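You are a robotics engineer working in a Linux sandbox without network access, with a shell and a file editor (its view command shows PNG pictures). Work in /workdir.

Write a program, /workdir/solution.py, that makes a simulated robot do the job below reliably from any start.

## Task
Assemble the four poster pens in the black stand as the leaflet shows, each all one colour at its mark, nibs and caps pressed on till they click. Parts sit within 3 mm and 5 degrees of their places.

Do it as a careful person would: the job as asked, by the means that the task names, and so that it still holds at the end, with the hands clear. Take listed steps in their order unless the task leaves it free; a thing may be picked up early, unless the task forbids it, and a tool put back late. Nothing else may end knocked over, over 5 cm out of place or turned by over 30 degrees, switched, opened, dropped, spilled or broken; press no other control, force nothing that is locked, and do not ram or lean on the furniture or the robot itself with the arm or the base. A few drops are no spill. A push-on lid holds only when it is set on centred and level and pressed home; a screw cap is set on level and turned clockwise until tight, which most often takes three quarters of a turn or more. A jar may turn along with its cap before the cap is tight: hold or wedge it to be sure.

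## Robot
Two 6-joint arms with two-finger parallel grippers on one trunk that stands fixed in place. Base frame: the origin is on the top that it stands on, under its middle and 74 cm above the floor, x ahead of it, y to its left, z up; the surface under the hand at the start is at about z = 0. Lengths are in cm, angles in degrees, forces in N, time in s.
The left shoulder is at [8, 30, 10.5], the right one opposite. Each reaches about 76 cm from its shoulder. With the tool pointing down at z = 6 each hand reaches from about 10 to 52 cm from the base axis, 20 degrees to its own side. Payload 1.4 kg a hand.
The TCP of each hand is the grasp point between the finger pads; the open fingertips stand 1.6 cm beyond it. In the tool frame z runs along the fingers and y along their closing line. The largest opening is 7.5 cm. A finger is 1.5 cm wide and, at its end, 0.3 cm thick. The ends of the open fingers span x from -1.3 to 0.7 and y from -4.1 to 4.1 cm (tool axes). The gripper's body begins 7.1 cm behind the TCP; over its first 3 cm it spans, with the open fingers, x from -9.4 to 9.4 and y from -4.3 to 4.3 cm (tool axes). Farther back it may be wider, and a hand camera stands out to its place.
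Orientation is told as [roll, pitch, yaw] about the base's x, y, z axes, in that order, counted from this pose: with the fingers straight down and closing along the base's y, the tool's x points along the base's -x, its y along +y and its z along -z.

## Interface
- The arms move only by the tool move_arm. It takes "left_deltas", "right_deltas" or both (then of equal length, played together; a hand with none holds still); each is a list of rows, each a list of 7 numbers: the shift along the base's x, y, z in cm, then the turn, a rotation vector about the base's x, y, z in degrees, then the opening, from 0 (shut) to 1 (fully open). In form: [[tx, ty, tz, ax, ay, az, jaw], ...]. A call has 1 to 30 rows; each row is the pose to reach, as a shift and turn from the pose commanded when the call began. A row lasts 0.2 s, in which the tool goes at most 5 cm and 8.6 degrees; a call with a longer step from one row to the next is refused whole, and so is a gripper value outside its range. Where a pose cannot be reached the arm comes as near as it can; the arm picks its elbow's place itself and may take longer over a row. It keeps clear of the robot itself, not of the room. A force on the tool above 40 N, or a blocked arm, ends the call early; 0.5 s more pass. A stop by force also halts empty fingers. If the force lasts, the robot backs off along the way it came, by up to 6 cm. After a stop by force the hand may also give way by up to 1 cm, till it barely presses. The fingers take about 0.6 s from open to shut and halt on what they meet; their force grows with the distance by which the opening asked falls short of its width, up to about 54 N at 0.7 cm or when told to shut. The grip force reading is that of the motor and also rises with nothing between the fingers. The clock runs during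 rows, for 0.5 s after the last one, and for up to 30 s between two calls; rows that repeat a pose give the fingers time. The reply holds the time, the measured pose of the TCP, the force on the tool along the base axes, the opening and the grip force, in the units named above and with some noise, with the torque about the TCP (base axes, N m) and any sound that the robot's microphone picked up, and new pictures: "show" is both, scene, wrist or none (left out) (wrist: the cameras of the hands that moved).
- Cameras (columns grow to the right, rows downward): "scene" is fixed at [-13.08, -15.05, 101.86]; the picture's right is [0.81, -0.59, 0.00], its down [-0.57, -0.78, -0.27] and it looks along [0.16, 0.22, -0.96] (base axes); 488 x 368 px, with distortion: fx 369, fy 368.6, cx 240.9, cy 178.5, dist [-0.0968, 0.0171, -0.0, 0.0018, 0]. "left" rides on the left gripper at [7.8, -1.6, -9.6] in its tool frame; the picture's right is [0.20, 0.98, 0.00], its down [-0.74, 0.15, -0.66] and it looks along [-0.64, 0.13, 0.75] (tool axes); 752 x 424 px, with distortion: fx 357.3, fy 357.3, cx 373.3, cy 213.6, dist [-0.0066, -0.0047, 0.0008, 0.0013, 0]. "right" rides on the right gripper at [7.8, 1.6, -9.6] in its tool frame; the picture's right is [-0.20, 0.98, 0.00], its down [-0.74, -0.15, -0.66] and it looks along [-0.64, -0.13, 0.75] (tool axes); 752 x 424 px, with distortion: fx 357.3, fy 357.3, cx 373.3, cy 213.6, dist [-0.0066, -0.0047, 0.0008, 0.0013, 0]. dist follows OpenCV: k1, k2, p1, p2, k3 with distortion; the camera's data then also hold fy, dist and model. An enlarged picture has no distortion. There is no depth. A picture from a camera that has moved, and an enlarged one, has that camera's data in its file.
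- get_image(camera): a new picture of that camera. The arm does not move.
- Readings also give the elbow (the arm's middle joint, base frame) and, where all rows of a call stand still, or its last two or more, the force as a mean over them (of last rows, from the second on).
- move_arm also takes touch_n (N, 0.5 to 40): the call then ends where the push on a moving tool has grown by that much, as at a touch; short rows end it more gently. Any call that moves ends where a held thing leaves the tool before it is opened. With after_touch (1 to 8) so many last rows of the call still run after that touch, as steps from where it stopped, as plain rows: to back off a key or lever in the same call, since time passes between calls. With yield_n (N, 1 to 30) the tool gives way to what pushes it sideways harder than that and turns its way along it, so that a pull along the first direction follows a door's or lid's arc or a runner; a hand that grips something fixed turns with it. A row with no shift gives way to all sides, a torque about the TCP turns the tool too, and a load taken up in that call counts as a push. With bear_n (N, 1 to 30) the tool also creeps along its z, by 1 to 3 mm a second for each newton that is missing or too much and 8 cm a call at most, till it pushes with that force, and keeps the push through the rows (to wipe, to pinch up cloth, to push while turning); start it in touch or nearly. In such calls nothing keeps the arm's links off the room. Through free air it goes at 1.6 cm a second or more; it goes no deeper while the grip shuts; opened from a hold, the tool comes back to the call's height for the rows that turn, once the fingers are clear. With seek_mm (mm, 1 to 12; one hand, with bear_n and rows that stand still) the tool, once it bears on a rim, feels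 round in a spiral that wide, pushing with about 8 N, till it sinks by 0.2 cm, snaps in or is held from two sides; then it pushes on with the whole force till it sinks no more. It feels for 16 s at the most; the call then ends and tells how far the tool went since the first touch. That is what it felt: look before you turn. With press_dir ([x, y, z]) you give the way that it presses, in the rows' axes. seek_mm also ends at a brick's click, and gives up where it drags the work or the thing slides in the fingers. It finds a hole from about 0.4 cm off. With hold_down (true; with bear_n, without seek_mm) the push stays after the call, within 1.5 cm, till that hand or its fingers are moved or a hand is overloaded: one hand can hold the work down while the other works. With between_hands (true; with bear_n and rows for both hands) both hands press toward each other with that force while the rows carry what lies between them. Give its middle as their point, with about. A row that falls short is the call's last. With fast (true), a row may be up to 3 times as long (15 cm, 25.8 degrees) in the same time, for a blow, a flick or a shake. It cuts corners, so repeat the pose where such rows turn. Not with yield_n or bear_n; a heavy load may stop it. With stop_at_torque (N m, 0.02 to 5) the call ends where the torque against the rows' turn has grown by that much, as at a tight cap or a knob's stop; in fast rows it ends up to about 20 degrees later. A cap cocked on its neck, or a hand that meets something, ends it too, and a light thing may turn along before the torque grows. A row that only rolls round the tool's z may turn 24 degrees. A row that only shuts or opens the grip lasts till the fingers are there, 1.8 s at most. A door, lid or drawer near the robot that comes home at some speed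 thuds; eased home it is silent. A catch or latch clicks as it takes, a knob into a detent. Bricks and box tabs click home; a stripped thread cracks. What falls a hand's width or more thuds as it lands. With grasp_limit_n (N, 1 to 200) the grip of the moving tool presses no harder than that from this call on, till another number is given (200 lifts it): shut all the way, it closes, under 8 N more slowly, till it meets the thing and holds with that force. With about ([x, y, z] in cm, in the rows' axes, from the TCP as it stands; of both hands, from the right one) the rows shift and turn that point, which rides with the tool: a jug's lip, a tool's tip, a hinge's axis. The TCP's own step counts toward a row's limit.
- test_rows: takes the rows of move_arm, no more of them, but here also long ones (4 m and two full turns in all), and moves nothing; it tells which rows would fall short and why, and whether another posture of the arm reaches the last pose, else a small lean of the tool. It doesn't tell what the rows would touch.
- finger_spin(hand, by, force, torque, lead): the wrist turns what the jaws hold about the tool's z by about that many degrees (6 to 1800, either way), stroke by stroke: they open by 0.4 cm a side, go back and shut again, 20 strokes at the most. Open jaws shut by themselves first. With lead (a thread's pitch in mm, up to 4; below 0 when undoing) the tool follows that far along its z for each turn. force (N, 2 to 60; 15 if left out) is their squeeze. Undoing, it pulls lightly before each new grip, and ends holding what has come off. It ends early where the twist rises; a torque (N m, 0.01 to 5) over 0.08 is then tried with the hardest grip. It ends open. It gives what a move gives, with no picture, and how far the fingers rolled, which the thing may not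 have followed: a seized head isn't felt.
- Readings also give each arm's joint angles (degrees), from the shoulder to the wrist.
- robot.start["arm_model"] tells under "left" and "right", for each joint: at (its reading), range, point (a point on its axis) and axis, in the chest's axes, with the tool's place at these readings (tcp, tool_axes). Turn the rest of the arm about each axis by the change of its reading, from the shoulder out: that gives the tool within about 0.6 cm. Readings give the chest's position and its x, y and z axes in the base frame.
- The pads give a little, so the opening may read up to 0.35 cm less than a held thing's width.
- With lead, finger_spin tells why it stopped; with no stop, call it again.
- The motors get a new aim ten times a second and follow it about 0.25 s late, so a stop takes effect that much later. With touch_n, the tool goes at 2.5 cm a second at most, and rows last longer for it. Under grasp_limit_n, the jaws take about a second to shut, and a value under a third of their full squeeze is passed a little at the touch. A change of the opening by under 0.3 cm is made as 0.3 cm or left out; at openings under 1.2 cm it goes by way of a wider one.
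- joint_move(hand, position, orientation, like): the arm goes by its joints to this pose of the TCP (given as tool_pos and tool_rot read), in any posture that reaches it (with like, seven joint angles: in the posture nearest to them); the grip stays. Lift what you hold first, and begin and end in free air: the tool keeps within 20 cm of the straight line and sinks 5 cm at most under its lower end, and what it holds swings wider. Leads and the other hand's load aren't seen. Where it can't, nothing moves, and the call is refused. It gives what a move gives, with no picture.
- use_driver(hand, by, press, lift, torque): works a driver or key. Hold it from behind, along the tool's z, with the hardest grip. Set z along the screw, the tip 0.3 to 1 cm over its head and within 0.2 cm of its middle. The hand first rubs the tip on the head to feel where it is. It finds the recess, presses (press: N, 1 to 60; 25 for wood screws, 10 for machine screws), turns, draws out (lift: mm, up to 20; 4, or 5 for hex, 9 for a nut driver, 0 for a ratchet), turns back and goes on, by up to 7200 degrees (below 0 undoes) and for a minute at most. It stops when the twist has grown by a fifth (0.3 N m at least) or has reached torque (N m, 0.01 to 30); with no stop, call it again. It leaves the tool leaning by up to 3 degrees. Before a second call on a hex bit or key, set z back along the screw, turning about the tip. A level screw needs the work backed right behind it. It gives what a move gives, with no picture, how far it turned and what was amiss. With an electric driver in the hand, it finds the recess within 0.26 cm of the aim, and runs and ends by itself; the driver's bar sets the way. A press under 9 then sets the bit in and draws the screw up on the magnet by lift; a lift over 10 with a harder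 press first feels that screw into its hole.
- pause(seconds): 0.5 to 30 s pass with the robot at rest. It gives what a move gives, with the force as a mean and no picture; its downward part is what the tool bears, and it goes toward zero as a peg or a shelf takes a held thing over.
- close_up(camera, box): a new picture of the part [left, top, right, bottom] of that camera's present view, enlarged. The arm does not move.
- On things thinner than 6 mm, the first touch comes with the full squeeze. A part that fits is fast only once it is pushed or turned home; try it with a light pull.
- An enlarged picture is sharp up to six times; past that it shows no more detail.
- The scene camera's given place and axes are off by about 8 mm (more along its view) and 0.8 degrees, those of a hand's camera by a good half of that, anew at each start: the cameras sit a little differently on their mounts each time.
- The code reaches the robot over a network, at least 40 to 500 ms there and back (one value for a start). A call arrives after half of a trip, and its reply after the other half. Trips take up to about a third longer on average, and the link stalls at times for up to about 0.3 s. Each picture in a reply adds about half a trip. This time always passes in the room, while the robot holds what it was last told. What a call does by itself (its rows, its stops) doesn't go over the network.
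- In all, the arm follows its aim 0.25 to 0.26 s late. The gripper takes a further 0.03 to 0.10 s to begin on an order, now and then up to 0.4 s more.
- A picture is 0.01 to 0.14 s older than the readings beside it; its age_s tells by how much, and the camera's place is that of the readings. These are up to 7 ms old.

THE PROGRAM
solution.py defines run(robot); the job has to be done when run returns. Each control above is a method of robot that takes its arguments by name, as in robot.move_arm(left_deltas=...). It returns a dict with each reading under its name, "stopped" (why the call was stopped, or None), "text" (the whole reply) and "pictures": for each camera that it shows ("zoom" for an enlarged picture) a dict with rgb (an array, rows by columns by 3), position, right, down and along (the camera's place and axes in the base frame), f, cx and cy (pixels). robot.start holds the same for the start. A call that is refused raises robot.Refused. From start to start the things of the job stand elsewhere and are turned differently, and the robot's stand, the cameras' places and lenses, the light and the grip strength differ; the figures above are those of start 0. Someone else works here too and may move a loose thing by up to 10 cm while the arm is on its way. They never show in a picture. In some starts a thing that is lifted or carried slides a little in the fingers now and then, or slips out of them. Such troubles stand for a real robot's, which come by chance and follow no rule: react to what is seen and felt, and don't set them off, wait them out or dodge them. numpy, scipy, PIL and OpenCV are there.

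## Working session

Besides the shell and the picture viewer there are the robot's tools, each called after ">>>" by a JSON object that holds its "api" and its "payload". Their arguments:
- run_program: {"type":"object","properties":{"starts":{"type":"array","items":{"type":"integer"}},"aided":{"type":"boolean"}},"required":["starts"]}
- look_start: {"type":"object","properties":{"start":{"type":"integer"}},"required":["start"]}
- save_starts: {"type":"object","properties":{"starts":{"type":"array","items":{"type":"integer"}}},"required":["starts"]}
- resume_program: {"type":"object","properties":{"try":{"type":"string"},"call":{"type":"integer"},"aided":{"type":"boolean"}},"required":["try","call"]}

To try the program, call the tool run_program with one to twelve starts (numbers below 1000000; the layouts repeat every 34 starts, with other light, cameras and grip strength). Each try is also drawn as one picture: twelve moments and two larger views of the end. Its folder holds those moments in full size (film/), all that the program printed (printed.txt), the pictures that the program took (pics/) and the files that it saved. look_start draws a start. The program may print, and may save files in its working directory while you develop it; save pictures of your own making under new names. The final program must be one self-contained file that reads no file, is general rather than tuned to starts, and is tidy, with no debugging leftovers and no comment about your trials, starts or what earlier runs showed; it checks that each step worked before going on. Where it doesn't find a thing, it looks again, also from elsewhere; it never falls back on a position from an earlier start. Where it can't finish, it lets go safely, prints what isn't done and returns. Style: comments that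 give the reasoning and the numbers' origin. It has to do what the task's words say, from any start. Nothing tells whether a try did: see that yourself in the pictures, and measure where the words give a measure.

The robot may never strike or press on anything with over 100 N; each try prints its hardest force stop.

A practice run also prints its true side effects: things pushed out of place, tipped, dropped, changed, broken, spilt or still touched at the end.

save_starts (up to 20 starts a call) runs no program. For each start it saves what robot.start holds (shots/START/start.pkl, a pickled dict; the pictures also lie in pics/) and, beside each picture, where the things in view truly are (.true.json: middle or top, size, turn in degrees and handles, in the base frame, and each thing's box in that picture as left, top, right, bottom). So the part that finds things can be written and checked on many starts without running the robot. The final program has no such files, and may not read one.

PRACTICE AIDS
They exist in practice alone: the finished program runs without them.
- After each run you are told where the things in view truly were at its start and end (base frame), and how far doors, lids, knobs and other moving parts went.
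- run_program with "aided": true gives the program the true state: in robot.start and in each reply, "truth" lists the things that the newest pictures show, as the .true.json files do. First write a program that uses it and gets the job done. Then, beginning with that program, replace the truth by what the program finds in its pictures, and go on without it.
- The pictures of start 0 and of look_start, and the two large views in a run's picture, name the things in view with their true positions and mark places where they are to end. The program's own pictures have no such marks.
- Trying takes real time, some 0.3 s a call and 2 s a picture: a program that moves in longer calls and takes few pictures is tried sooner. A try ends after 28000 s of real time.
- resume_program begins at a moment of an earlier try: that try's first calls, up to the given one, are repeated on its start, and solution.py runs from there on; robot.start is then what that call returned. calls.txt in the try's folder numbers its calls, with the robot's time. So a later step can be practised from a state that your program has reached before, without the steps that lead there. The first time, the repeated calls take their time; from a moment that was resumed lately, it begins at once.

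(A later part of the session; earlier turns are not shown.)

```bash
cd /workdir && wc -l src/*.py && cat src/10_geom.py src/20_space.py
```

```text
   158 src/10_geom.py
   192 src/20_space.py
   192 src/30_view.py
   182 src/35_colour.py
   136 src/40_arm.py
   105 src/45_calib.py
   149 src/50_parts.py
   240 src/55_find.py
   352 src/60_cell.py
   144 src/70_grips.py
   351 src/80_job.py
  2201 total
import contextlib
import functools
import itertools

import cv2
import numpy as np
from scipy.optimize import least_squares
from scipy.spatial.transform import Rotation

# ------------------------------------------------------------------------------------------------
# Poses (4 x 4 matrices; cm and degrees throughout)
# ------------------------------------------------------------------------------------------------

X, Y, Z = np.eye(3)


def pose(rotation=np.eye(3), place=(0, 0, 0)):
    rotation, place = np.asarray(rotation, float), np.asarray(place, float)
    out = np.zeros(np.broadcast_shapes(rotation.shape[:-2], place.shape[:-1]) + (4, 4))
    out[..., :3, :3], out[..., :3, 3], out[..., 3, 3] = rotation, place, 1
    return out


def shift(place):
    return pose(place=place)


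def turn(axis, degrees):
    """Pose(s) turned about the coordinate axis 0, 1 or 2."""
    angle = np.radians(degrees)
    out = np.zeros(np.shape(angle) + (4, 4)) + np.eye(4)
    i, j = (axis + 1) % 3, (axis + 2) % 3
    out[..., i, i] = out[..., j, j] = np.cos(angle)
    out[..., j, i], out[..., i, j] = np.sin(angle), -np.sin(angle)
    return out


def inverse(a):
    return np.linalg.inv(a)


def carry(a, points):
    """Points (n x 3) taken through the pose(s) a."""
    return np.asarray(points, float) @ np.swapaxes(a[..., :3, :3], -1, -2) + a[..., None, :3, 3]


def twist(six):
    """The pose of a shift and a rotation vector."""
    six = np.asarray(six, float)
    return pose(Rotation.from_rotvec(six[..., 3:], degrees=True).as_matrix(), six[..., :3])


def untwist(a):
    return np.concatenate([a[..., :3, 3], Rotation.from_matrix(a[..., :3, :3]).as_rotvec(degrees=True)], -1)


def step_between(a, b):
    """Shift and turn, both in base axes, that lead from pose a to pose b."""
    return untwist(pose(b[..., :3, :3] @ np.swapaxes(a[..., :3, :3], -1, -2), b[..., :3, 3] - a[..., :3, 3]))


def stepped(a, six):
    """The pose a after such a shift and turn."""
    move = twist(six)
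    return pose(move[..., :3, :3] @ a[..., :3, :3], a[..., :3, 3] + move[..., :3, 3])


def length(v):
    return np.linalg.norm(v, axis=-1)


def unit(v):
    return v / np.maximum(length(v), 1e-12)[..., None]


def angle_between(u, v):
    return np.degrees(np.arccos(np.clip((unit(u) * unit(v)).sum(-1), -1, 1)))


def along(axis, place):
    """A pose at place whose z is the given axis and whose y is level."""
    axis = unit(np.asarray(axis, float))
    heading = np.degrees(np.arctan2(axis[..., 1], axis[..., 0]))
    return shift(place) @ turn(2, heading) @ turn(1, angle_between(axis, Z))


def grid(*axes):
    return np.stack(np.meshgrid(*axes, indexing="ij"), -1).reshape(-1, len(axes)).astype(float)


# ------------------------------------------------------------------------------------------------
# The arms' kinematics. Lengths and ranges are those of robot.start["arm_model"], with the joints
# counted alike for both arms: heading, shoulder, elbow, wrist pitch, wrist side tilt, roll.
# ------------------------------------------------------------------------------------------------

SIDES = {"left": 1, "right": -1}
FINGERS_DOWN = pose(np.diag([-1.0, 1.0, -1.0]))
UPPER_ARM, FOREARM, WRIST = 26.4, np.hypot(24.5, 6.0), 7.4
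FOREARM_BEND = np.degrees(np.arctan2(6.0, 24.5))
WRIST_TO_TCP = np.array([4.4, 0, 16.63])
# The wrist's side tilt stays 10 degrees short of its range, where it is singular; the heading keeps
# the arms off what is behind the robot.
JOINT_RANGE = np.array([[-125, 125], [-60, 100], [25, 175], [-88, 88], [-78, 78], [-118, 118]], float)
# Servo stiffness in N cm per degree: 80 and 10 N m/rad, measured by pressing on the table.
STIFFNESS = np.radians([8000, 8000, 8000, 1000, 1000, 1000])
# What the links bend beyond the reading, in degrees per N cm, measured with the hand cameras.
GIVE = np.array([3, 3, 3, 35, 40, 40]) * 1e-4


def links(side, q):
    """The frames after each of the six joints, and the tool's frame."""
    q = np.asarray(q, float)
    heading = shift([6, 30 * SIDES[side], 10.5]) @ turn(2, q[..., 0])
    shoulder = heading @ shift([2, 0, 0]) @ turn(1, q[..., 1])
    elbow = shoulder @ shift([0, 0, UPPER_ARM]) @ turn(1, q[..., 2] - FOREARM_BEND)
    pitch = elbow @ shift([0, 0, FOREARM]) @ turn(1, q[..., 3] + FOREARM_BEND - 180)
    tilt = pitch @ shift([0, 0, -WRIST]) @ turn(0, q[..., 4])
    roll = tilt @ turn(2, q[..., 5])
    return heading, shoulder, elbow, pitch, tilt, roll, roll @ FINGERS_DOWN @ shift(WRIST_TO_TCP)


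def forward(side, q):
    return links(side, q)[-1]


def backward(side, tool):
    """Joint angles for the tool pose(s); NaN where it is out of reach."""
    wrist = tool[..., :3, 3] - tool[..., :3, :3] @ WRIST_TO_TCP - [6, 30 * SIDES[side], 10.5]
    heading = np.degrees(np.arctan2(wrist[..., 1], wrist[..., 0]))
    m = turn(2, -heading) @ tool @ FINGERS_DOWN
    pitch = np.arctan2(m[..., 0, 2], m[..., 2, 2]) + np.pi
    out = np.hypot(wrist[..., 0], wrist[..., 1]) - 2 - WRIST * np.sin(pitch)
    up = wrist[..., 2] - WRIST * np.cos(pitch)
    cosine = (out**2 + up**2 - UPPER_ARM**2 - FOREARM**2) / (2 * UPPER_ARM * FOREARM)
    bend = np.arccos(np.where(abs(cosine) < 1, cosine, np.nan))
    shoulder = np.arctan2(out, up) - np.arctan2(FOREARM * np.sin(bend), UPPER_ARM + FOREARM * np.cos(bend))
    elbow = bend + np.radians(FOREARM_BEND)
    angles = [np.radians(heading), shoulder, elbow, pitch - shoulder - elbow,
              -np.arcsin(np.clip(m[..., 1, 2], -1, 1)), np.arctan2(m[..., 1, 0], m[..., 1, 1])]
    return np.degrees(np.stack(angles, -1))


def joint_room(q):
    """Degrees left to the nearest end of a joint's range."""
    return np.nan_to_num(np.minimum(q - JOINT_RANGE[:, 0], JOINT_RANGE[:, 1] - q), nan=-99).min(-1)


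def torques(frames, point, force):
    """The joint torques (N cm) with which the arm exerts this force at this point."""
    return np.stack([(f[..., :3, axis] * np.cross(point - f[..., :3, 3], force)).sum(-1)
                     for f, axis in zip(frames, (2, 1, 1, 1, 0, 2))], -1)


def sag(q):
    """How far the joints give under the hand's weight (about 12 N, 6 cm past the wrist), unread."""
    frames = links("left", q)
    return -GIVE * torques(frames, carry(frames[5], [[0, 0, -6]])[..., 0, :], 12 * Z)


# ------------------------------------------------------------------------------------------------
# Clearance and path planning. The arm is a cloud of balls (x, y, z, radius); the room is boxes and
# rods with a signed distance. The hand's shape was measured in pictures of it from the side.
# ------------------------------------------------------------------------------------------------

FINGER_FRONT = 0.6  # tool x of the fingers' straight edge, on the camera's side
FINGER_Z = np.array([1.6, 1.45, 1.0, 0.0, -1.0, -1.5, -2.0, -3.0, -4.0, -5.0, -5.3, -6.2])
FINGER_BACK = np.array([-0.65, -0.8, -1.2, -2.05, -3.0, -3.45, -3.9, -4.95, -6.3, -8.7, -9.5, -9.5])
FINGER_THICK = np.array([0.2, 0.29, 0.38, 0.55, 0.72, 0.88, 1.09, 1.5, 1.91, 2.32, 2.45, 2.45])
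FINGERTIP, FULL_OPENING = np.array([0, 0, 1.6]), 7.5
HAND_TRAVEL = np.array([0.7, 0.7, 0.6, 0.45, 0.35, 0.22])  # the most, in cm for a degree of each joint


def finger_at(z):
    """Back edge and thickness of a finger at the tool's z."""
    return np.interp(-z, -FINGER_Z, FINGER_BACK), np.interp(-z, -FINGER_Z, FINGER_THICK)


def ball_chain(start, end, radius, count):
    return np.c_[np.linspace(start, end, count), np.full(count, radius)]


def hand_balls(side, opening):
    balls = []
    for z in (1.6, 1.0, 0.3, -0.5, -1.4, -2.3, -3.2, -4.2, -5.2, -6.2):
        back, thick = finger_at(z)
        across = np.linspace(back, FINGER_FRONT, int((FINGER_FRONT - back) / (0.9 if z > -2 else 1.6)) + 2)
        depths = (0, thick) if z > -4.5 else (thick,)
        balls += [(x, s * (opening / 2 + d), z, 0) for x in across for s in (-1, 1) for d in depths]
    rail = np.c_[grid([-8.3, -6.3, -4.4, -2.5, -0.8], [-3.3, -1.1, 1.1, 3.3], [-7.3]), np.full(20, 1.2)]
    camera = np.array([8.7, -1.8 * SIDES[side], -10.8])
    return np.vstack([balls, rail, ball_chain([-4.4, 0, -10], [-4.4, 0, -19], 3.1, 5),
                      ball_chain([-8, 0, -9.5], [-8, 0, -10], 2.0, 1),
                      ball_chain([-1, 0, -12.4], camera, 0.9, 7), ball_chain(camera, camera, 2.0, 1)])


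LINK_BALLS = {1: ball_chain([0, 0, 13], [0, 0, UPPER_ARM], 3.6, 5),
              2: np.vstack([ball_chain([-4, 0, 0], [0, 0, FOREARM], 3.6, 8), [[-1, 0, 0, 5.5]]]),
              3: np.array([[6.5, 0, -WRIST, 3.6], [3, 0, -3, 3.6]])}


def arm_balls(frames, hand):
    """Centres and radii of the hand's balls, and of the other links' balls."""
    centres = np.concatenate([carry(frames[k], balls[:, :3]) for k, balls in LINK_BALLS.items()], -2)
    return (carry(frames[-1], hand[:, :3]), hand[:, 3]), (centres, np.vstack(list(LINK_BALLS.values()))[:, 3])


class Box:
    colour = None

    def __init__(self, middle, size, margin=0.0):
        self.pose, self.into, self.half, self.margin = middle, inverse(middle), np.asarray(size) / 2, margin
        self.middle, self.span = middle[:3, 3], length(self.half) + margin

    def distance(self, points):
        out = abs(points @ self.into[:3, :3].T + self.into[:3, 3]) - self.half
        return length(np.maximum(out, 0)) + np.minimum(out.max(-1), 0) - self.margin


class Rod:
    """A cylinder with flat ends."""

    def __init__(self, start, end, radius, colour=None):
        start, end = np.asarray(start, float), np.asarray(end, float)
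        self.middle, self.axis, self.half = (start + end) / 2, unit(end - start), length(end - start) / 2
        self.radius, self.span, self.colour = radius, np.hypot(self.half, radius), colour

    def distance(self, points):
        offset = points - self.middle
        lengthwise = offset @ self.axis
        across = np.sqrt(np.maximum((offset**2).sum(-1) - lengthwise**2, 0)) - self.radius
        beyond = abs(lengthwise) - self.half
        return np.hypot(np.maximum(across, 0), np.maximum(beyond, 0)) + np.minimum(np.maximum(across, beyond), 0)


def capsule(start, end, radius):
    start, end = np.asarray(start, float), np.asarray(end, float)
    return Box(along(end - start, (start + end) / 2), (0, 0, length(end - start)), radius)


def robot_body():
    """The mast, which leans back, and the arms' feet."""
    solids = [Rod([0, 0, 0], [0, 0, 9], 5.0), Rod([0, 0, 8], [-22, 0, 85], 2.4)]
    for y in (30, -30):
        solids += [Box(shift([5.6, y, 0.2]), (8, 20.5, 0.6)), Rod([6, y, 0], [6, y, 14], 4.2)]
    return solids


# Where the robot refuses to go, judging by its readings (mapped with test_rows): round the mast and
# the feet, and round the upper arm in that one's frame.
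BARRED = [Box(shift([-0.3, 0, 0]), (6, 6, 14), 2.6), capsule([0, 0, 8], [-22, 0, 85], 2.3)]
BARRED += [solid for y in (30, -30) for solid in (Box(shift([5.6, y, 0]), (6.2, 18.6, 10), 1.2), capsule([6, y, 0], [6, y, 11], 4.4))]
BARRED_ARM = [capsule([0, 0, -0.5], [0, 0, UPPER_ARM], 4.4), capsule([0, -3.7, 0], [0, 3.7, 0], 2.3)]


def least_gap(centres, radii, solids, room):
    """For each cloud of balls: its distance from the solids, where that is less than room."""
    centres, room = centres.astype(np.float32), room.copy()
    low, high = centres.min(1) - radii.max(), centres.max(1) + radii.max()
    for solid in solids:
        near = length(solid.middle - np.clip(solid.middle, low, high)) < solid.span + room
        if near.any():
            room[near] = np.minimum(room[near], (solid.distance(centres[near]) - radii).min(1))
    return room


class Space:
    """Clearance of one arm, with a given opening and what it holds, among fixed solids."""

    FAR = 3.0  # more clearance than this is of no interest

    def __init__(self, arm, opening, solids, loaded):
        self.arm, self.solids, self.bare = arm, solids, hand_balls(arm.side, opening)
        self.hand = np.vstack([self.bare, arm.part.shape.balls(arm.held)]) if loaded else self.bare

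    def gaps(self, q, fingertips=True):
        """For each posture: its distances from the things and from the barred room."""
        q = np.atleast_2d(q)
        room = np.full((len(q), 2), -9.0)
        valid = np.flatnonzero(joint_room(q) > 0)
        hand = self.hand if fingertips else self.hand[self.hand[:, 2] < -1.5]
        for first in range(0, len(valid), 200):
            chunk = valid[first:first + 200]
            room[chunk] = np.c_[self.from_things(q[chunk], hand), self.from_barred(q[chunk])]
        return room

    def clearance(self, q, fingertips=True):
        return self.gaps(q, fingertips).min(1)

    def from_things(self, q, hand):
        room = np.full(len(q), self.FAR)
        for centres, radii in arm_balls(self.arm.true_links(q), hand):
            room = least_gap(centres, radii, self.solids, np.minimum(room, (centres[..., 2] - radii).min(1)))
        return room

    def from_barred(self, q):
        """The barred room has its own margin, so the distance from it counts double."""
        frames = links(self.arm.side, q)
        hand, arm = arm_balls(frames, self.bare)
        room = least_gap(carry(inverse(frames[1]), hand[0]), hand[1], BARRED_ARM, np.full(len(q), self.FAR / 2))
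        room = least_gap(*hand, BARRED, least_gap(*arm, BARRED[:2], room))
        for refused in self.arm.refused:
            room = np.minimum(room, length((q - refused) * HAND_TRAVEL) - 1.5)
        return 2 * room

    def sweep(self, a, b):
        """Joint poses from a to b, about a centimetre of the hand's travel apart."""
        travel = length((b - a) * HAND_TRAVEL)
        return np.linspace(a, b, int(travel) + 2)

    def path(self, start, goal, random):
        """Way points from start to goal by two random trees, or None."""
        ends = np.array([start, goal])
        end_room = self.gaps(ends)

        def free(a, b):
            # 1.5 cm covers the arm's lag at speed; near a tight end, that end's clearance has to do.
            q = self.sweep(a, b)
            apart = abs(q[:, None] - ends).max(-1, keepdims=True)
            need = np.minimum(1.5, (end_room - 0.1 + 0.08 * np.maximum(apart - 2, 0)).min(1))
            return all((self.gaps(q[k::4]) >= need[k::4]).all() for k in range(min(4, len(q))))

        def branch(tree, k):
            return [] if k < 0 else branch(tree, tree[k][1]) + [tree[k][0]]

        way = [start, goal] if free(start, goal) else None
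        trees = [[(start, -1)], [(goal, -1)]]
        for count in range(0 if way else 500):
            mine, other = trees[count % 2], trees[1 - count % 2]
            # Most ways lead over the things, so the samples lean towards a raised, bent-back arm.
            aim = ends[count % 2] + random.uniform(0, 1) * (ends[1 - count % 2] - ends[count % 2])
            aim = aim + ([0, -6, -14, -14, 0, 0] + random.normal(size=6) * 12) * random.uniform(0.3, 1.5 + count / 100)
            aim = np.clip(aim, JOINT_RANGE[:, 0] + 2, JOINT_RANGE[:, 1] - 2)
            k = int(np.argmin([length(node - aim) for node, _ in mine]))
            aim = mine[k][0] + (aim - mine[k][0]) * min(1, random.uniform(10, 60) / length(aim - mine[k][0]))
            if not free(mine[k][0], aim):
                continue
            mine.append((aim, k))
            j = int(np.argmin([length(node - aim) for node, _ in other]))
            if free(aim, other[j][0]):
                way = branch(mine, len(mine) - 1) + branch(other, j)[::-1]
                way = way[::-1] if count % 2 else way
                break
        k = 0
        while way and k < len(way) - 2:
            if free(way[k], way[k + 2]):
                del way[k + 1]
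            else:
                k += 1
        return way
```

```bash
cd /workdir && cat src/40_arm.py src/50_parts.py
```

```text
# ------------------------------------------------------------------------------------------------
# One arm: its readings, its calibration and its moves
# ------------------------------------------------------------------------------------------------

class Trouble(Exception):
    """A step did not work out; the caller looks again and retries."""


class Arm:
    def __init__(self, robot, side):
        self.robot, self.side = robot, side
        self.lens = Lens(robot.start["pictures"][side])
        self.white = np.ones(3)
        self.mount = self.finger_mount = nominal_mount(side)
        # The calibration, and a correction of it that holds where the hand is now.
        self.errors, self.base, self.local = np.zeros(6), np.eye(4), np.eye(4)
        self.part, self.held = None, None  # what it holds, and that thing's pose in the tool frame
        self.snapped = self.adrift = False
        self.refused = []  # postures at which the robot would not go on
        self.read(robot.start)
        self.home, self.command, self.jaw = self.q.copy(), self.q.copy(), self.opening

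    def read(self, reply):
        turned = Rotation.from_euler("xyz", reply[self.side + "_tool_rot"], degrees=True).as_matrix()
        self.q = backward(self.side, pose(turned, reply[self.side + "_tool_pos"]) @ FINGERS_DOWN)
        self.opening = reply[self.side + "_gripper_width"]
        self.reply = reply
        self.snapped |= any(line.startswith("heard") and ("snap" in line or "click" in line)
                            for line in reply.get("text", "").splitlines())

    def true_links(self, q):
        return [self.local @ self.base @ frame for frame in links(self.side, q + self.errors + sag(q))]

    def true_tool(self, q):
        return self.local @ self.base @ forward(self.side, q + self.errors + sag(q))

    def joints_for(self, tool):
        q = backward(self.side, inverse(self.local @ self.base) @ tool) - self.errors
        return q - sag(q - sag(q))

    @property
    def tool(self):
        return self.true_tool(self.q)

    def play(self, rows, jaw=None, **options):
        """Commands these joint poses, one every 0.2 s."""
        self.jaw = self.jaw if jaw is None else jaw
        for first in range(0, len(rows), 30):
            chunk = np.array(rows[first:first + 30])
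            steps = step_between(forward(self.side, self.command), forward(self.side, chunk))
            deltas = np.c_[steps, np.full(len(chunk), np.clip(self.jaw / FULL_OPENING, 0, 1))].tolist()
            try:
                reply = self.robot.move_arm(**{self.side + "_deltas": deltas}, **options)
            except self.robot.Refused as refusal:
                raise Trouble("the %s arm refused a move: %s" % (self.side, refusal)) from refusal
            self.read(reply)
            self.command = chunk[-1]
            note_text(reply, self)
            if reply["stopped"] or "out of reach" in reply["text"]:
                note("STOP", [l for l in reply["text"].split("\n") if "reach" in l], reply["stopped"], chunk[-1])
                self.refused += [self.q.copy()] * ("robot's body" in reply["text"])
                self.command, self.adrift = self.q.copy(), True  # where the command stopped is not told
                return False
        return True

    def follow(self, way, speed=2.5):
        rows = []
        for a, b in zip([self.command, *way[1:]], way[1:]):
            q = np.linspace(a, b, 20)
            steps = step_between(forward(self.side, q[:-1]), forward(self.side, q[1:]))
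            count = int(19 * max(length(steps[:, :3]).max() / speed, length(steps[:, 3:]).max() / (2.8 * speed))) + 1
            rows += list(np.linspace(a, b, count + 1)[1:])
        if not self.play(rows + rows[-1:]):
            return False
        if self.adrift:  # only this control takes a pose rather than a step
            at = forward(self.side, self.command) @ FINGERS_DOWN
            angles = Rotation.from_matrix(at[:3, :3]).as_euler("xyz", degrees=True)
            with contextlib.suppress(self.robot.Refused):
                self.read(self.robot.joint_move(hand=self.side, position=at[:3, 3].tolist(), orientation=angles.tolist(),
                                                like=list(self.reply[self.side + "_joint angles"])))
                note("resync", self.q - self.command)
                self.adrift = False
        return True

    def slide(self, goal, speed=0.8, **options):
        """Moves the tool along a straight line. The command keeps its lead over the reading, which is
        what gravity and friction take; so repeating the move makes up for what is left."""
        step = step_between(self.tool, goal)
        count = int(max(length(step[:3]), length(step[3:]) / 4) / speed) + 1
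        rows = self.joints_for(stepped(self.tool, step * np.linspace(0, 1, count + 1)[1:, None]))
        if joint_room(rows).min() < -1:
            raise Trouble("the %s arm cannot reach" % self.side)
        if not self.play(rows[[*range(count), -1]] + self.command - self.q, **options):
            raise Trouble("the %s arm was stopped" % self.side)
        note_miss(self.miss(goal))
        return self.miss(goal)

    def miss(self, goal):
        """How far the held part's foot, or else the fingertips, still have to go."""
        point = [self.held[:3, 3] if self.part else FINGERTIP]
        return (carry(goal, point) - carry(self.tool, point))[0]

    def settle(self, goal, within, tries):
        """Repeats a move till it ends near enough (sideways, in height): the joints stick and slip."""
        for _ in range(tries):
            miss = self.slide(goal)
            if length(miss[:2]) < within[0] and abs(miss[2]) < within[1]:
                return True
        return False

    def set_jaw(self, opening, **options):
        change = abs(opening - self.jaw)
        if 0.03 < change < 0.35:  # the gripper does not make small changes
            self.play([self.command], jaw=opening + 0.7)
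        if change > 0.03 or options:
            self.play([self.command], jaw=opening, **options)

    def look(self):
        picture = self.robot.get_image(camera=self.side)["pictures"][self.side]
        white = white_of(picture["rgb"])
        self.white = self.white if white is None else white
        return View(picture, self)

    def zoom(self, px, times):
        half = self.lens.size / 2 / times
        middle = np.clip(px, half, self.lens.size - half)
        box = [int(v) for v in np.r_[middle - half, middle + half]]
        return View(self.robot.close_up(camera=self.side, box=box)["pictures"]["zoom"], self)

    def frame(self, points, margin):
        """An enlarged picture of these points, with a margin in cm round them."""
        points = carry(inverse(self.tool @ self.mount), points)
        px, spare = self.lens.pixels(points), margin * self.lens.f / points[:, 2:]
        low, high = np.maximum((px - spare).min(0), 0), np.minimum((px + spare).max(0), self.lens.size)
        return self.zoom((low + high) / 2, np.clip((self.lens.size / np.maximum(high - low, 1)).min(), 1.2, 5))

# ------------------------------------------------------------------------------------------------
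# The pens' parts are turned shapes. A part's frame lies at the end that goes down, z along its axis.
# ------------------------------------------------------------------------------------------------

AIR, TINTED, WHITE, MOUTH = range(4)


class Shape:
    """profile: radius, height and the look of the surface from there on, from the bottom to the top."""

    def __init__(self, name, profile, rods, sunk, lying):
        self.name, self.rods, self.sunk, self.lying = name, rods, sunk, lying
        self.r, self.z, looks = np.array(profile, float).T
        self.looks, self.length, self.radius = looks[:-1].astype(int), self.z[-1], self.r.max()
        self.slopes = unit(np.c_[np.diff(self.r), np.diff(self.z)])
        self.normals = self.slopes[:, ::-1] * [1, -1]
        self.rings = np.array([circle(z * Z, r, 16)[0] for r, z in zip(self.r, self.z)])

    def balls(self, at):
        return np.vstack([ball_chain(*carry(at, [low * Z, high * Z]), radius, int((high - low) / radius) + 2)
                          for radius, low, high in self.rods])

    def hull(self, at):
        return carry(at, self.rings.reshape(-1, 3))

    def middle(self, at):
        return carry(at, [self.length / 2 * Z])[0]

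    def end_for_end(self, at):
        return at @ shift(self.length * Z) @ turn(1, 180)

    def cast(self, eye, rays):
        """How far these unit rays go till they hit the shape (inf if they miss), and what they hit."""
        (nr, nz), r0, z0 = self.normals.T, self.r[:-1], self.z[:-1]
        # On a cone, nr * radius = level - nz * z; squared, that is a quadratic in the distance.
        level, climb = nr * r0 + nz * (z0 - eye[2]), -nz * rays[:, 2:]
        a = nr**2 * (rays[:, :2] ** 2).sum(1, keepdims=True) - climb**2
        b = nr**2 * (rays[:, :2] @ eye[:2])[:, None] - level * climb
        root = b**2 - a * (nr**2 * (eye[:2] @ eye[:2]) - level**2)
        far = (-b + np.array([-1, 1])[:, None, None] * np.sqrt(np.maximum(root, 0))) / np.where(abs(a) < 1e-12, 1e-12, a)
        hits = eye + far[..., None] * rays[:, None]
        dr, dz = length(hits[..., :2]) - r0, hits[..., 2] - z0
        run = dr * self.slopes[:, 0] + dz * self.slopes[:, 1]
        on = (abs(dr * nr + dz * nz) < 1e-4) & (run >= 0) & (run <= np.hypot(np.diff(self.r), np.diff(self.z)))
        far = np.where(on, far, np.inf).min(0)
        return far.min(1), np.where(np.isfinite(far.min(1)), self.looks[far.argmin(1)], AIR)

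    def edges(self, eye, blur):
        """Outline and colour borders as seen from eye: points, tangents, outward directions, inner look.

        Edges of strips that look narrower than the angle blur (radians) are left out."""
        heading, away = np.arctan2(eye[1], eye[0]), np.hypot(*eye[:2]) + 1e-9
        pieces = []
        for k, (nr, nz) in enumerate(self.normals):
            count = int(abs(self.z[k + 1] - self.z[k]) * (9 if self.length < 5 else 5))
            cosine = (nr * self.r[k] + nz * (self.z[k] - eye[2])) / (nr * away) if count else 1
            for side in (-1, 1) if abs(cosine) < 1 else ():
                angle, share = heading + side * np.arccos(cosine), (np.arange(count)[:, None] + 0.5) / count
                radial = np.array([np.cos(angle), np.sin(angle), 0])
                a, b = (self.r[j] * radial + self.z[j] * Z for j in (k, k + 1))
                pieces.append((a + share * (b - a), np.tile(unit(b - a), (count, 1)),
                               np.tile(nr * radial + nz * Z, (count, 1)), np.full(count, self.looks[k])))
        for k in range(1, len(self.looks)):
            points, tangents, radial = circle(self.z[k] * Z, self.r[k], int(8 + 44 * self.r[k]))
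            below, above = (nr * radial + nz * Z for nr, nz in self.normals[k - 1:k + 1])
            faces = [((eye - points) * normal).sum(1) > 0 for normal in (below, above)]
            (dr, dz), (next_dr, next_dz) = self.slopes[k - 1:k + 1]
            looks = self.looks[k - 1:k + 1]
            rim = (faces[0] != faces[1]) & (dr * next_dz - dz * next_dr > 0)
            pieces.append((points[rim], tangents[rim], (below + above)[rim], np.where(faces[0], *looks)[rim]))
            onward, both = (dr + next_dr) * radial + (dz + next_dz) * Z, faces[0] & faces[1]
            for inner, sign in zip(looks, (1, -1)) if looks[0] != looks[1] else ():
                if inner == MOUTH or MOUTH not in looks:
                    pieces.append((points[both], tangents[both], sign * onward[both], np.full(both.sum(), inner)))
        points, tangents, outward, looks = map(np.concatenate, zip(*pieces))
        rays = unit(points - eye)
        across = unit(np.cross(rays, tangents))
        across *= np.sign((across * outward).sum(1, keepdims=True))
        free = self.cast(eye, unit(rays + 3e-4 * across))[0] > length(points - eye) - 0.15
        free &= self.cast(eye, unit(rays - blur * across))[1] == looks
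        return points[free], tangents[free], outward[free], looks[free]


# Measured in enlarged pictures. The rods (radius, from, to) stand in for the shape as an obstacle.
BARREL = Shape("barrel", [(0, 0, TINTED), (0.82, 0, TINTED), (0.9, 0.1, TINTED), (0.9, 5.73, WHITE), (0.9, 6.34, TINTED),
                          (0.9, 9.2, TINTED), (0.715, 9.2, MOUTH), (0, 9.2, AIR)], [(0.9, 0, 9.2)], 1.8, (90, 75, 105))
CORE = Shape("core", [(0, 0, TINTED), (0.51, 0, TINTED), (0.58, 0.12, TINTED), (0.58, 7.78, TINTED), (0.51, 7.9, TINTED),
                      (0, 7.9, AIR)], [(0.58, 0, 7.9)], 1.8, (90, 72))
NIB = Shape("nib", [(0, 0, WHITE), (0.5, 0, WHITE), (0.63, 0.15, WHITE), (0.63, 0.8, WHITE), (0.9, 0.8, TINTED),
                    (0.9, 1.08, WHITE), (0.68, 1.08, WHITE), (0.68, 2.4, WHITE), (0.405, 3.1, WHITE), (0.32, 3.1, TINTED),
                    (0.32, 3.6, TINTED), (0.095, 4.1, TINTED), (0, 4.1, AIR)],
            [(0.67, 0, 2.6), (0.9, 0.8, 1.1), (0.4, 2.6, 4.1)], 0.8, (99, 70, 120))
CAP = Shape("cap", [(0, 0, MOUTH), (0.76, 0, TINTED), (0.975, 0, TINTED), (0.975, 3.75, TINTED), (0.88, 4.0, TINTED),
                    (0, 4.0, AIR)], [(0.98, 0, 4.0)], 0, (90, 60, 120))
SHAPES = (BARREL, CORE, NIB, CAP)


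class Part:
    def __init__(self, shape, colour):
        self.shape, self.colour, self.name = shape, colour, COLOURS[colour] + " " + shape.name
        self.pose = None  # not known, or in a hand
        self.fitted, self.clicked, self.last_place = False, False, None
        # It is sought till there is evidence enough for its place (score) and its way round (certainty).
        self.sought, self.score, self.certainty = True, 0, 0
        self.failures, self.tried = 0, []  # tried: the tool's poses in which it was to be gripped

    def solids(self, at=None):
        at = self.pose if at is None else at
        return [] if at is None else [Rod(*carry(at, [low * Z, high * Z]), radius, self.colour)
                                      for radius, low, high in self.shape.rods]

    def lose(self, near):
        self.pose, self.last_place = None, near[:3, 3]
        self.sought, self.score, self.fitted, self.clicked = True, 0, False, False

    def move_to(self, at):
        """A core's ends are alike; a cap that is found where it was keeps its way round."""
        stayed = self.pose is not None and length(self.shape.middle(at) - self.shape.middle(self.pose)) < 1.5
        self.certainty = self.certainty * stayed if self.shape is CAP else 1
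        axis = Z if self.shape is CORE else self.pose[:3, 2] if self.shape is CAP and stayed else at[:3, 2]
        self.pose = at if at[:3, 2] @ axis >= 0 else self.shape.end_for_end(at)

    def weigh(self, at, evidence):
        """Adds evidence that at is the right way round; gives the way that is now the likelier."""
        total = min(self.certainty, 1.5) + evidence
        self.certainty = abs(total)
        return at if total >= 0 else self.shape.end_for_end(at)

    def outline(self, solids=()):
        """For fit_outline; solids are what may hide the part."""

        def outline(view, at):
            points, tangents, outward, looks = self.shape.edges(view.eye_in(at), 4 / view.f[0])
            seen = view.sees(carry(at, points), solids, 0.06)
            looks = looks[seen, None]

            def suits(inner, outer):
                own, beyond = (colour_shares(side, view.white)[..., self.colour] for side in (inner, outer))
                pale = ramp(inner.min(-1) / (inner.max(-1) + 1), 0.45, 0.65) * ramp(inner.max(-1), 45, 75)
                # The glossy sides mirror the table; there, the colour 4 pixels further in has to do.
                change = np.log((inner + 8) / (outer + 8)) @ TINTS[self.colour]
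                own = np.maximum(own, np.pad(own, ((0, 0), (8, 0)))[:, :-8] * ramp(change, 0.03, 0.15))
                return np.select([looks == TINTED, looks == WHITE], [own * (1 - 0.5 * beyond), pale],
                                 0.4 + 0.6 * beyond * brighter_outside(inner, outer))

            return points[seen], tangents[seen], outward[seen], suits

        return outline
```

```bash
cd /workdir && cat src/70_grips.py
```

```text
# ------------------------------------------------------------------------------------------------
# Grips. The part's axis lies between the pads; the fingers may lean from along it (0) to across it.
# ------------------------------------------------------------------------------------------------

# For each shape: its radius where it is held, that stretch of its length, and the heights down to
# which the fingers may come. They leave free what goes into a hole, and keep off the nib's flange.
HOLDS = {BARREL: (0.9, 3.2, 9.2, [6.8, 5.2, 3.6]), CORE: (0.58, 2.8, 7.8, [5.6, 4.2, 2.8]),
         NIB: (0.68, 1.1, 2.4, [1.22, 1.5]), CAP: (0.975, 0.2, 3.75, [1.5, 0.7, 2.3])}
# At this lean the wrist is right above the part, so that pressing does not bend it.
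BEST_LEAN = 13
PAD_RIM = np.array([[x, 0, z] for z in np.linspace(1.6, -1.6, 33) for x in np.linspace(finger_at(z)[0], FINGER_FRONT, 12)])


def grips_of(shape):
    """The tool's poses in the part's frame, their leans, and their costs."""
    _, low, high, feet = HOLDS[shape]
    lean, reach, foot = grid(np.arange(BEST_LEAN - 102, 92, 6), np.arange(-1.5, 1.6, 0.12), feet).T
    tools = shift(reach[:, None] * X) @ turn(1, -lean) @ FINGERS_DOWN @ shift(-FINGERTIP)
    pad = carry(tools, PAD_RIM)
    tools[:, 2, 3] += foot - np.where(abs(pad[..., 0]) < 0.8, pad[..., 2], 9).min(1)
    # The line of contact should be long, and well inside the pad.
    x, _, z = np.moveaxis(carry(inverse(tools), np.linspace(low, high, 60)[:, None] * Z), -1, 0)
    inside = np.min([1.6 - z, z + 2, FINGER_FRONT - x, 0.75 * (x - finger_at(z)[0])], 0)
    contact = ramp(inside, 0, 0.45).mean(1) * (high - low)
    cost = 2 * ramp(contact, 1.1, 0.3) + ramp(contact, 2.2, 0) + abs(lean - BEST_LEAN) / 30
    # The camera has to see the part's foot and what is below it: its picture ends 10 degrees off the
    # tool's z. The top of a long part must stay out of the gripper's body.
    x, _, z = np.moveaxis(carry(inverse(tools), [-1.5 * Z, shape.length * Z]), -1, 0)
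    sight = np.degrees(np.arctan2(7.8 - x[:, 0], 9.6 + z[:, 0]))
    cost += ramp(sight, 19, 13) + 0.4 * abs(feet[0] - foot)
    good = (contact > 0.35) & (sight > 13) & (z[:, 1] > -4.5)
    return tools[good], lean[good], cost[good]


GRIPS = {shape: grips_of(shape) for shape in SHAPES}


def raised(at, height):
    return shift(np.multiply.outer(height, Z)) @ at


def stretch(arm, at):
    """The cost of working far from the shoulder, where the joints' friction moves the hand most."""
    return 2 * ramp(length(at[:2, 3] - [6, 30 * SIDES[arm.side]]), 30, 70)


class Pick:
    """A way to take a part: the tool's pose and opening, and how far above it the hand waits."""

    def __init__(self, arm, cost, tool, opening, lean, rise, held):
        self.arm, self.cost, self.tool, self.opening, self.lean, self.rise = arm, cost, tool, opening, lean, rise
        self.held = held  # the part in the tool frame, once the fingers have shut


def picks(cell, arm, part, near=None):
    """Yields the best pick at each lean, the likeliest leans first; near limits them to one hand pose."""
    grips, leans, costs = GRIPS[part.shape]
    waist, upright = HOLDS[part.shape][0], abs(part.pose[2, 2]) > 0.9
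    turns = np.arange(0, 360, 15 if upright else 6)
    spin, number = grid(turns, np.arange(len(grips))).astype(int).T
    tools = along(part.pose[:3, 2], part.pose[:3, 3]) @ turn(2, spin) @ grips[number]
    tips = carry(tools, [[-0.65, 0, 1.6], [FINGER_FRONT, 0, 1.6]])[..., 2].min(1)
    top = part.shape.hull(part.pose)[:, 2].max()
    # The hand may sag by a centimetre on arrival; on the way back the part has to leave its hole.
    rise = np.maximum(top - tips + 1.5, part.shape.sunk + 1.3)
    room = np.minimum(joint_room(arm.joints_for(tools)), joint_room(arm.joints_for(raised(tools, rise))))
    cost = costs[number] + ramp(room, 15, 3) + 5 * abs(tools[:, 2, 1]) + stretch(arm, part.pose)
    if near is None:  # a grip that came to nothing is not the first choice again
        cost += sum(1.5 * ramp(length(step_between(old, tools)[:, 3:]), 40, 10) for old in part.tried)
    usable = (room > 3) & (abs(tools[:, 2, 1]) < 0.23) & (tools[:, 2, 2] < -0.3) & (tips > 0.05)
    if near is not None:
        apart = length(step_between(near.tool, tools)[:, 3:])
        usable, cost = usable & (leans[number] == near.lean) & (apart < 25), cost + apart / 20
    # The gaps between the part and the two fingers; in a tight spot one or both have to be small.
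    gaps = [(0.65, 0.65), (0.35, 0.35)] if upright else list(itertools.product((0.65, 0.35, 0.2, 0.05), repeat=2))
    local = [solid for solid in cell.solids([part]) if solid.distance(part.pose[None, :3, 3])[0] < part.shape.length + 4]
    for lean in sorted(set(leans[number[usable]]), key=lambda lean: cost[usable & (leans[number] == lean)].min()):
        rows = np.flatnonzero(usable & (leans[number] == lean))
        if upright:  # nothing limits the depth of the grip, so the best few will do
            rows = rows[costs[number[rows]] <= np.sort(np.unique(costs[number[rows]]))[:3][-1]]
        options = []
        for a, b in gaps:
            opening, beside = 2 * waist + a + b, tools[rows] @ shift(Y * (a - b) / 2)
            points = hand_balls(arm.side, opening)
            points = carry(beside, points[points[:, 2] > -1.5, :3])
            # Raised a little, the fingers' clearance is that to the sides and not that to what is below.
            touch, side = (np.min([solid.distance(points + height * Z).min(1) for solid in local]
                                  + [points[..., 2].min(1) + height], 0) for height in (0, 0.35))
            play = np.minimum(side, min(a, b))
            total = cost[rows] + 4 * ramp(play, 0.35, 0) + 0.5 * ramp(min(a, b), 0.65, 0.05) + 0.3 * ramp(touch, 0.15, 0)
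            options += [(total[k], rows[k], opening, beside[k]) for k in np.flatnonzero((touch > 0.02) & (side > 0.04))]
        best, checked = None, set()
        for total, row, opening, tool in sorted(options, key=lambda option: option[0]):
            if best and total > best.cost:
                break
            if spin[row] in checked:
                continue
            checked.add(spin[row])
            space = cell.space(arm, opening, [part], other_at=parked(cell.other(arm).side))
            body = space.clearance(arm.joints_for(raised(tool, np.array([0, rise[row]]))), fingertips=False).min()
            total += 2 * ramp(body, 1.5, 0.4)
            if body > 0.4 and (best is None or total < best.cost):
                best = Pick(arm, total, tool, opening, lean, rise[row], inverse(turn(2, spin[row]) @ grips[number[row]]))
        if best:
            yield best


def placings(cell, arm, part, held, goal, rise):
    """The best tool pose that puts the held part at goal, coming from rise cm above; and its cost."""
    tools = goal @ turn(2, np.arange(0, 360, 10)) @ inverse(held)
    q = arm.joints_for(raised(tools[:, None], np.array([0, rise / 2, rise])))
    room = joint_room(q).min(1)
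    tools, q, room = tools[room > 1], q[room > 1], room[room > 1]
    if not len(tools):
        return None, np.inf
    pen = [other for other in cell.parts.values() if other.colour == part.colour and other.fitted]
    space = cell.space(arm, 2 * HOLDS[part.shape][0] + 1, [part] + pen, other_at=parked(cell.other(arm).side))
    clear = space.clearance(q.reshape(-1, 6)).reshape(-1, 3).min(1)
    # The camera should see the place past the other pens.
    eyes = (raised(tools, rise) @ arm.mount)[:, :3, 3]
    mouth, others = carry(goal, circle(Z * (rise - 1.5), 1.0, 8)[0]), cell.solids([part] + pen)
    hidden = np.array([in_shadow(mouth, eye, others, 0.1).mean() for eye in eyes])
    cost = 2 * ramp(clear, 1.8, 0.4) + 1.5 * ramp(room, 20, 4) + 3 * hidden + 1.5 * stretch(arm, goal) + abs(q[:, 0, 4]) / 90
    # The grip that comes about differs a little from the planned one, so plans should not go to the limits.
    cost += 4 * ramp(clear, 0.7, 0.2) + 4 * ramp(room, 6, 1)
    cost[clear < 0.2] = np.inf
    return tools[cost.argmin()], cost.min()


def plan(cell, part, goal, rise):
    """The cheapest pick from which the part can be put at goal (any pick if goal is None), or None."""
    best, best_cost = None, np.inf
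    for arm in cell.arms:
        for pick in picks(cell, arm, part):
            if pick.cost > best_cost + 1.5:
                break
            cost = pick.cost + 0.3 * (abs(arm.q - parked(arm.side)).max() < 8)
            if cost < best_cost and goal is not None:
                cost += placings(cell, arm, part, pick.held, goal, rise)[1]
            if cost < best_cost:
                best, best_cost = pick, cost
    note("plan", part.name, best and '%s lean %d open %.2f cost %.2f %.2f' % (best.arm.side, best.lean, best.opening, best.cost, best_cost), best and best.held[:3, 3])
    return best
```

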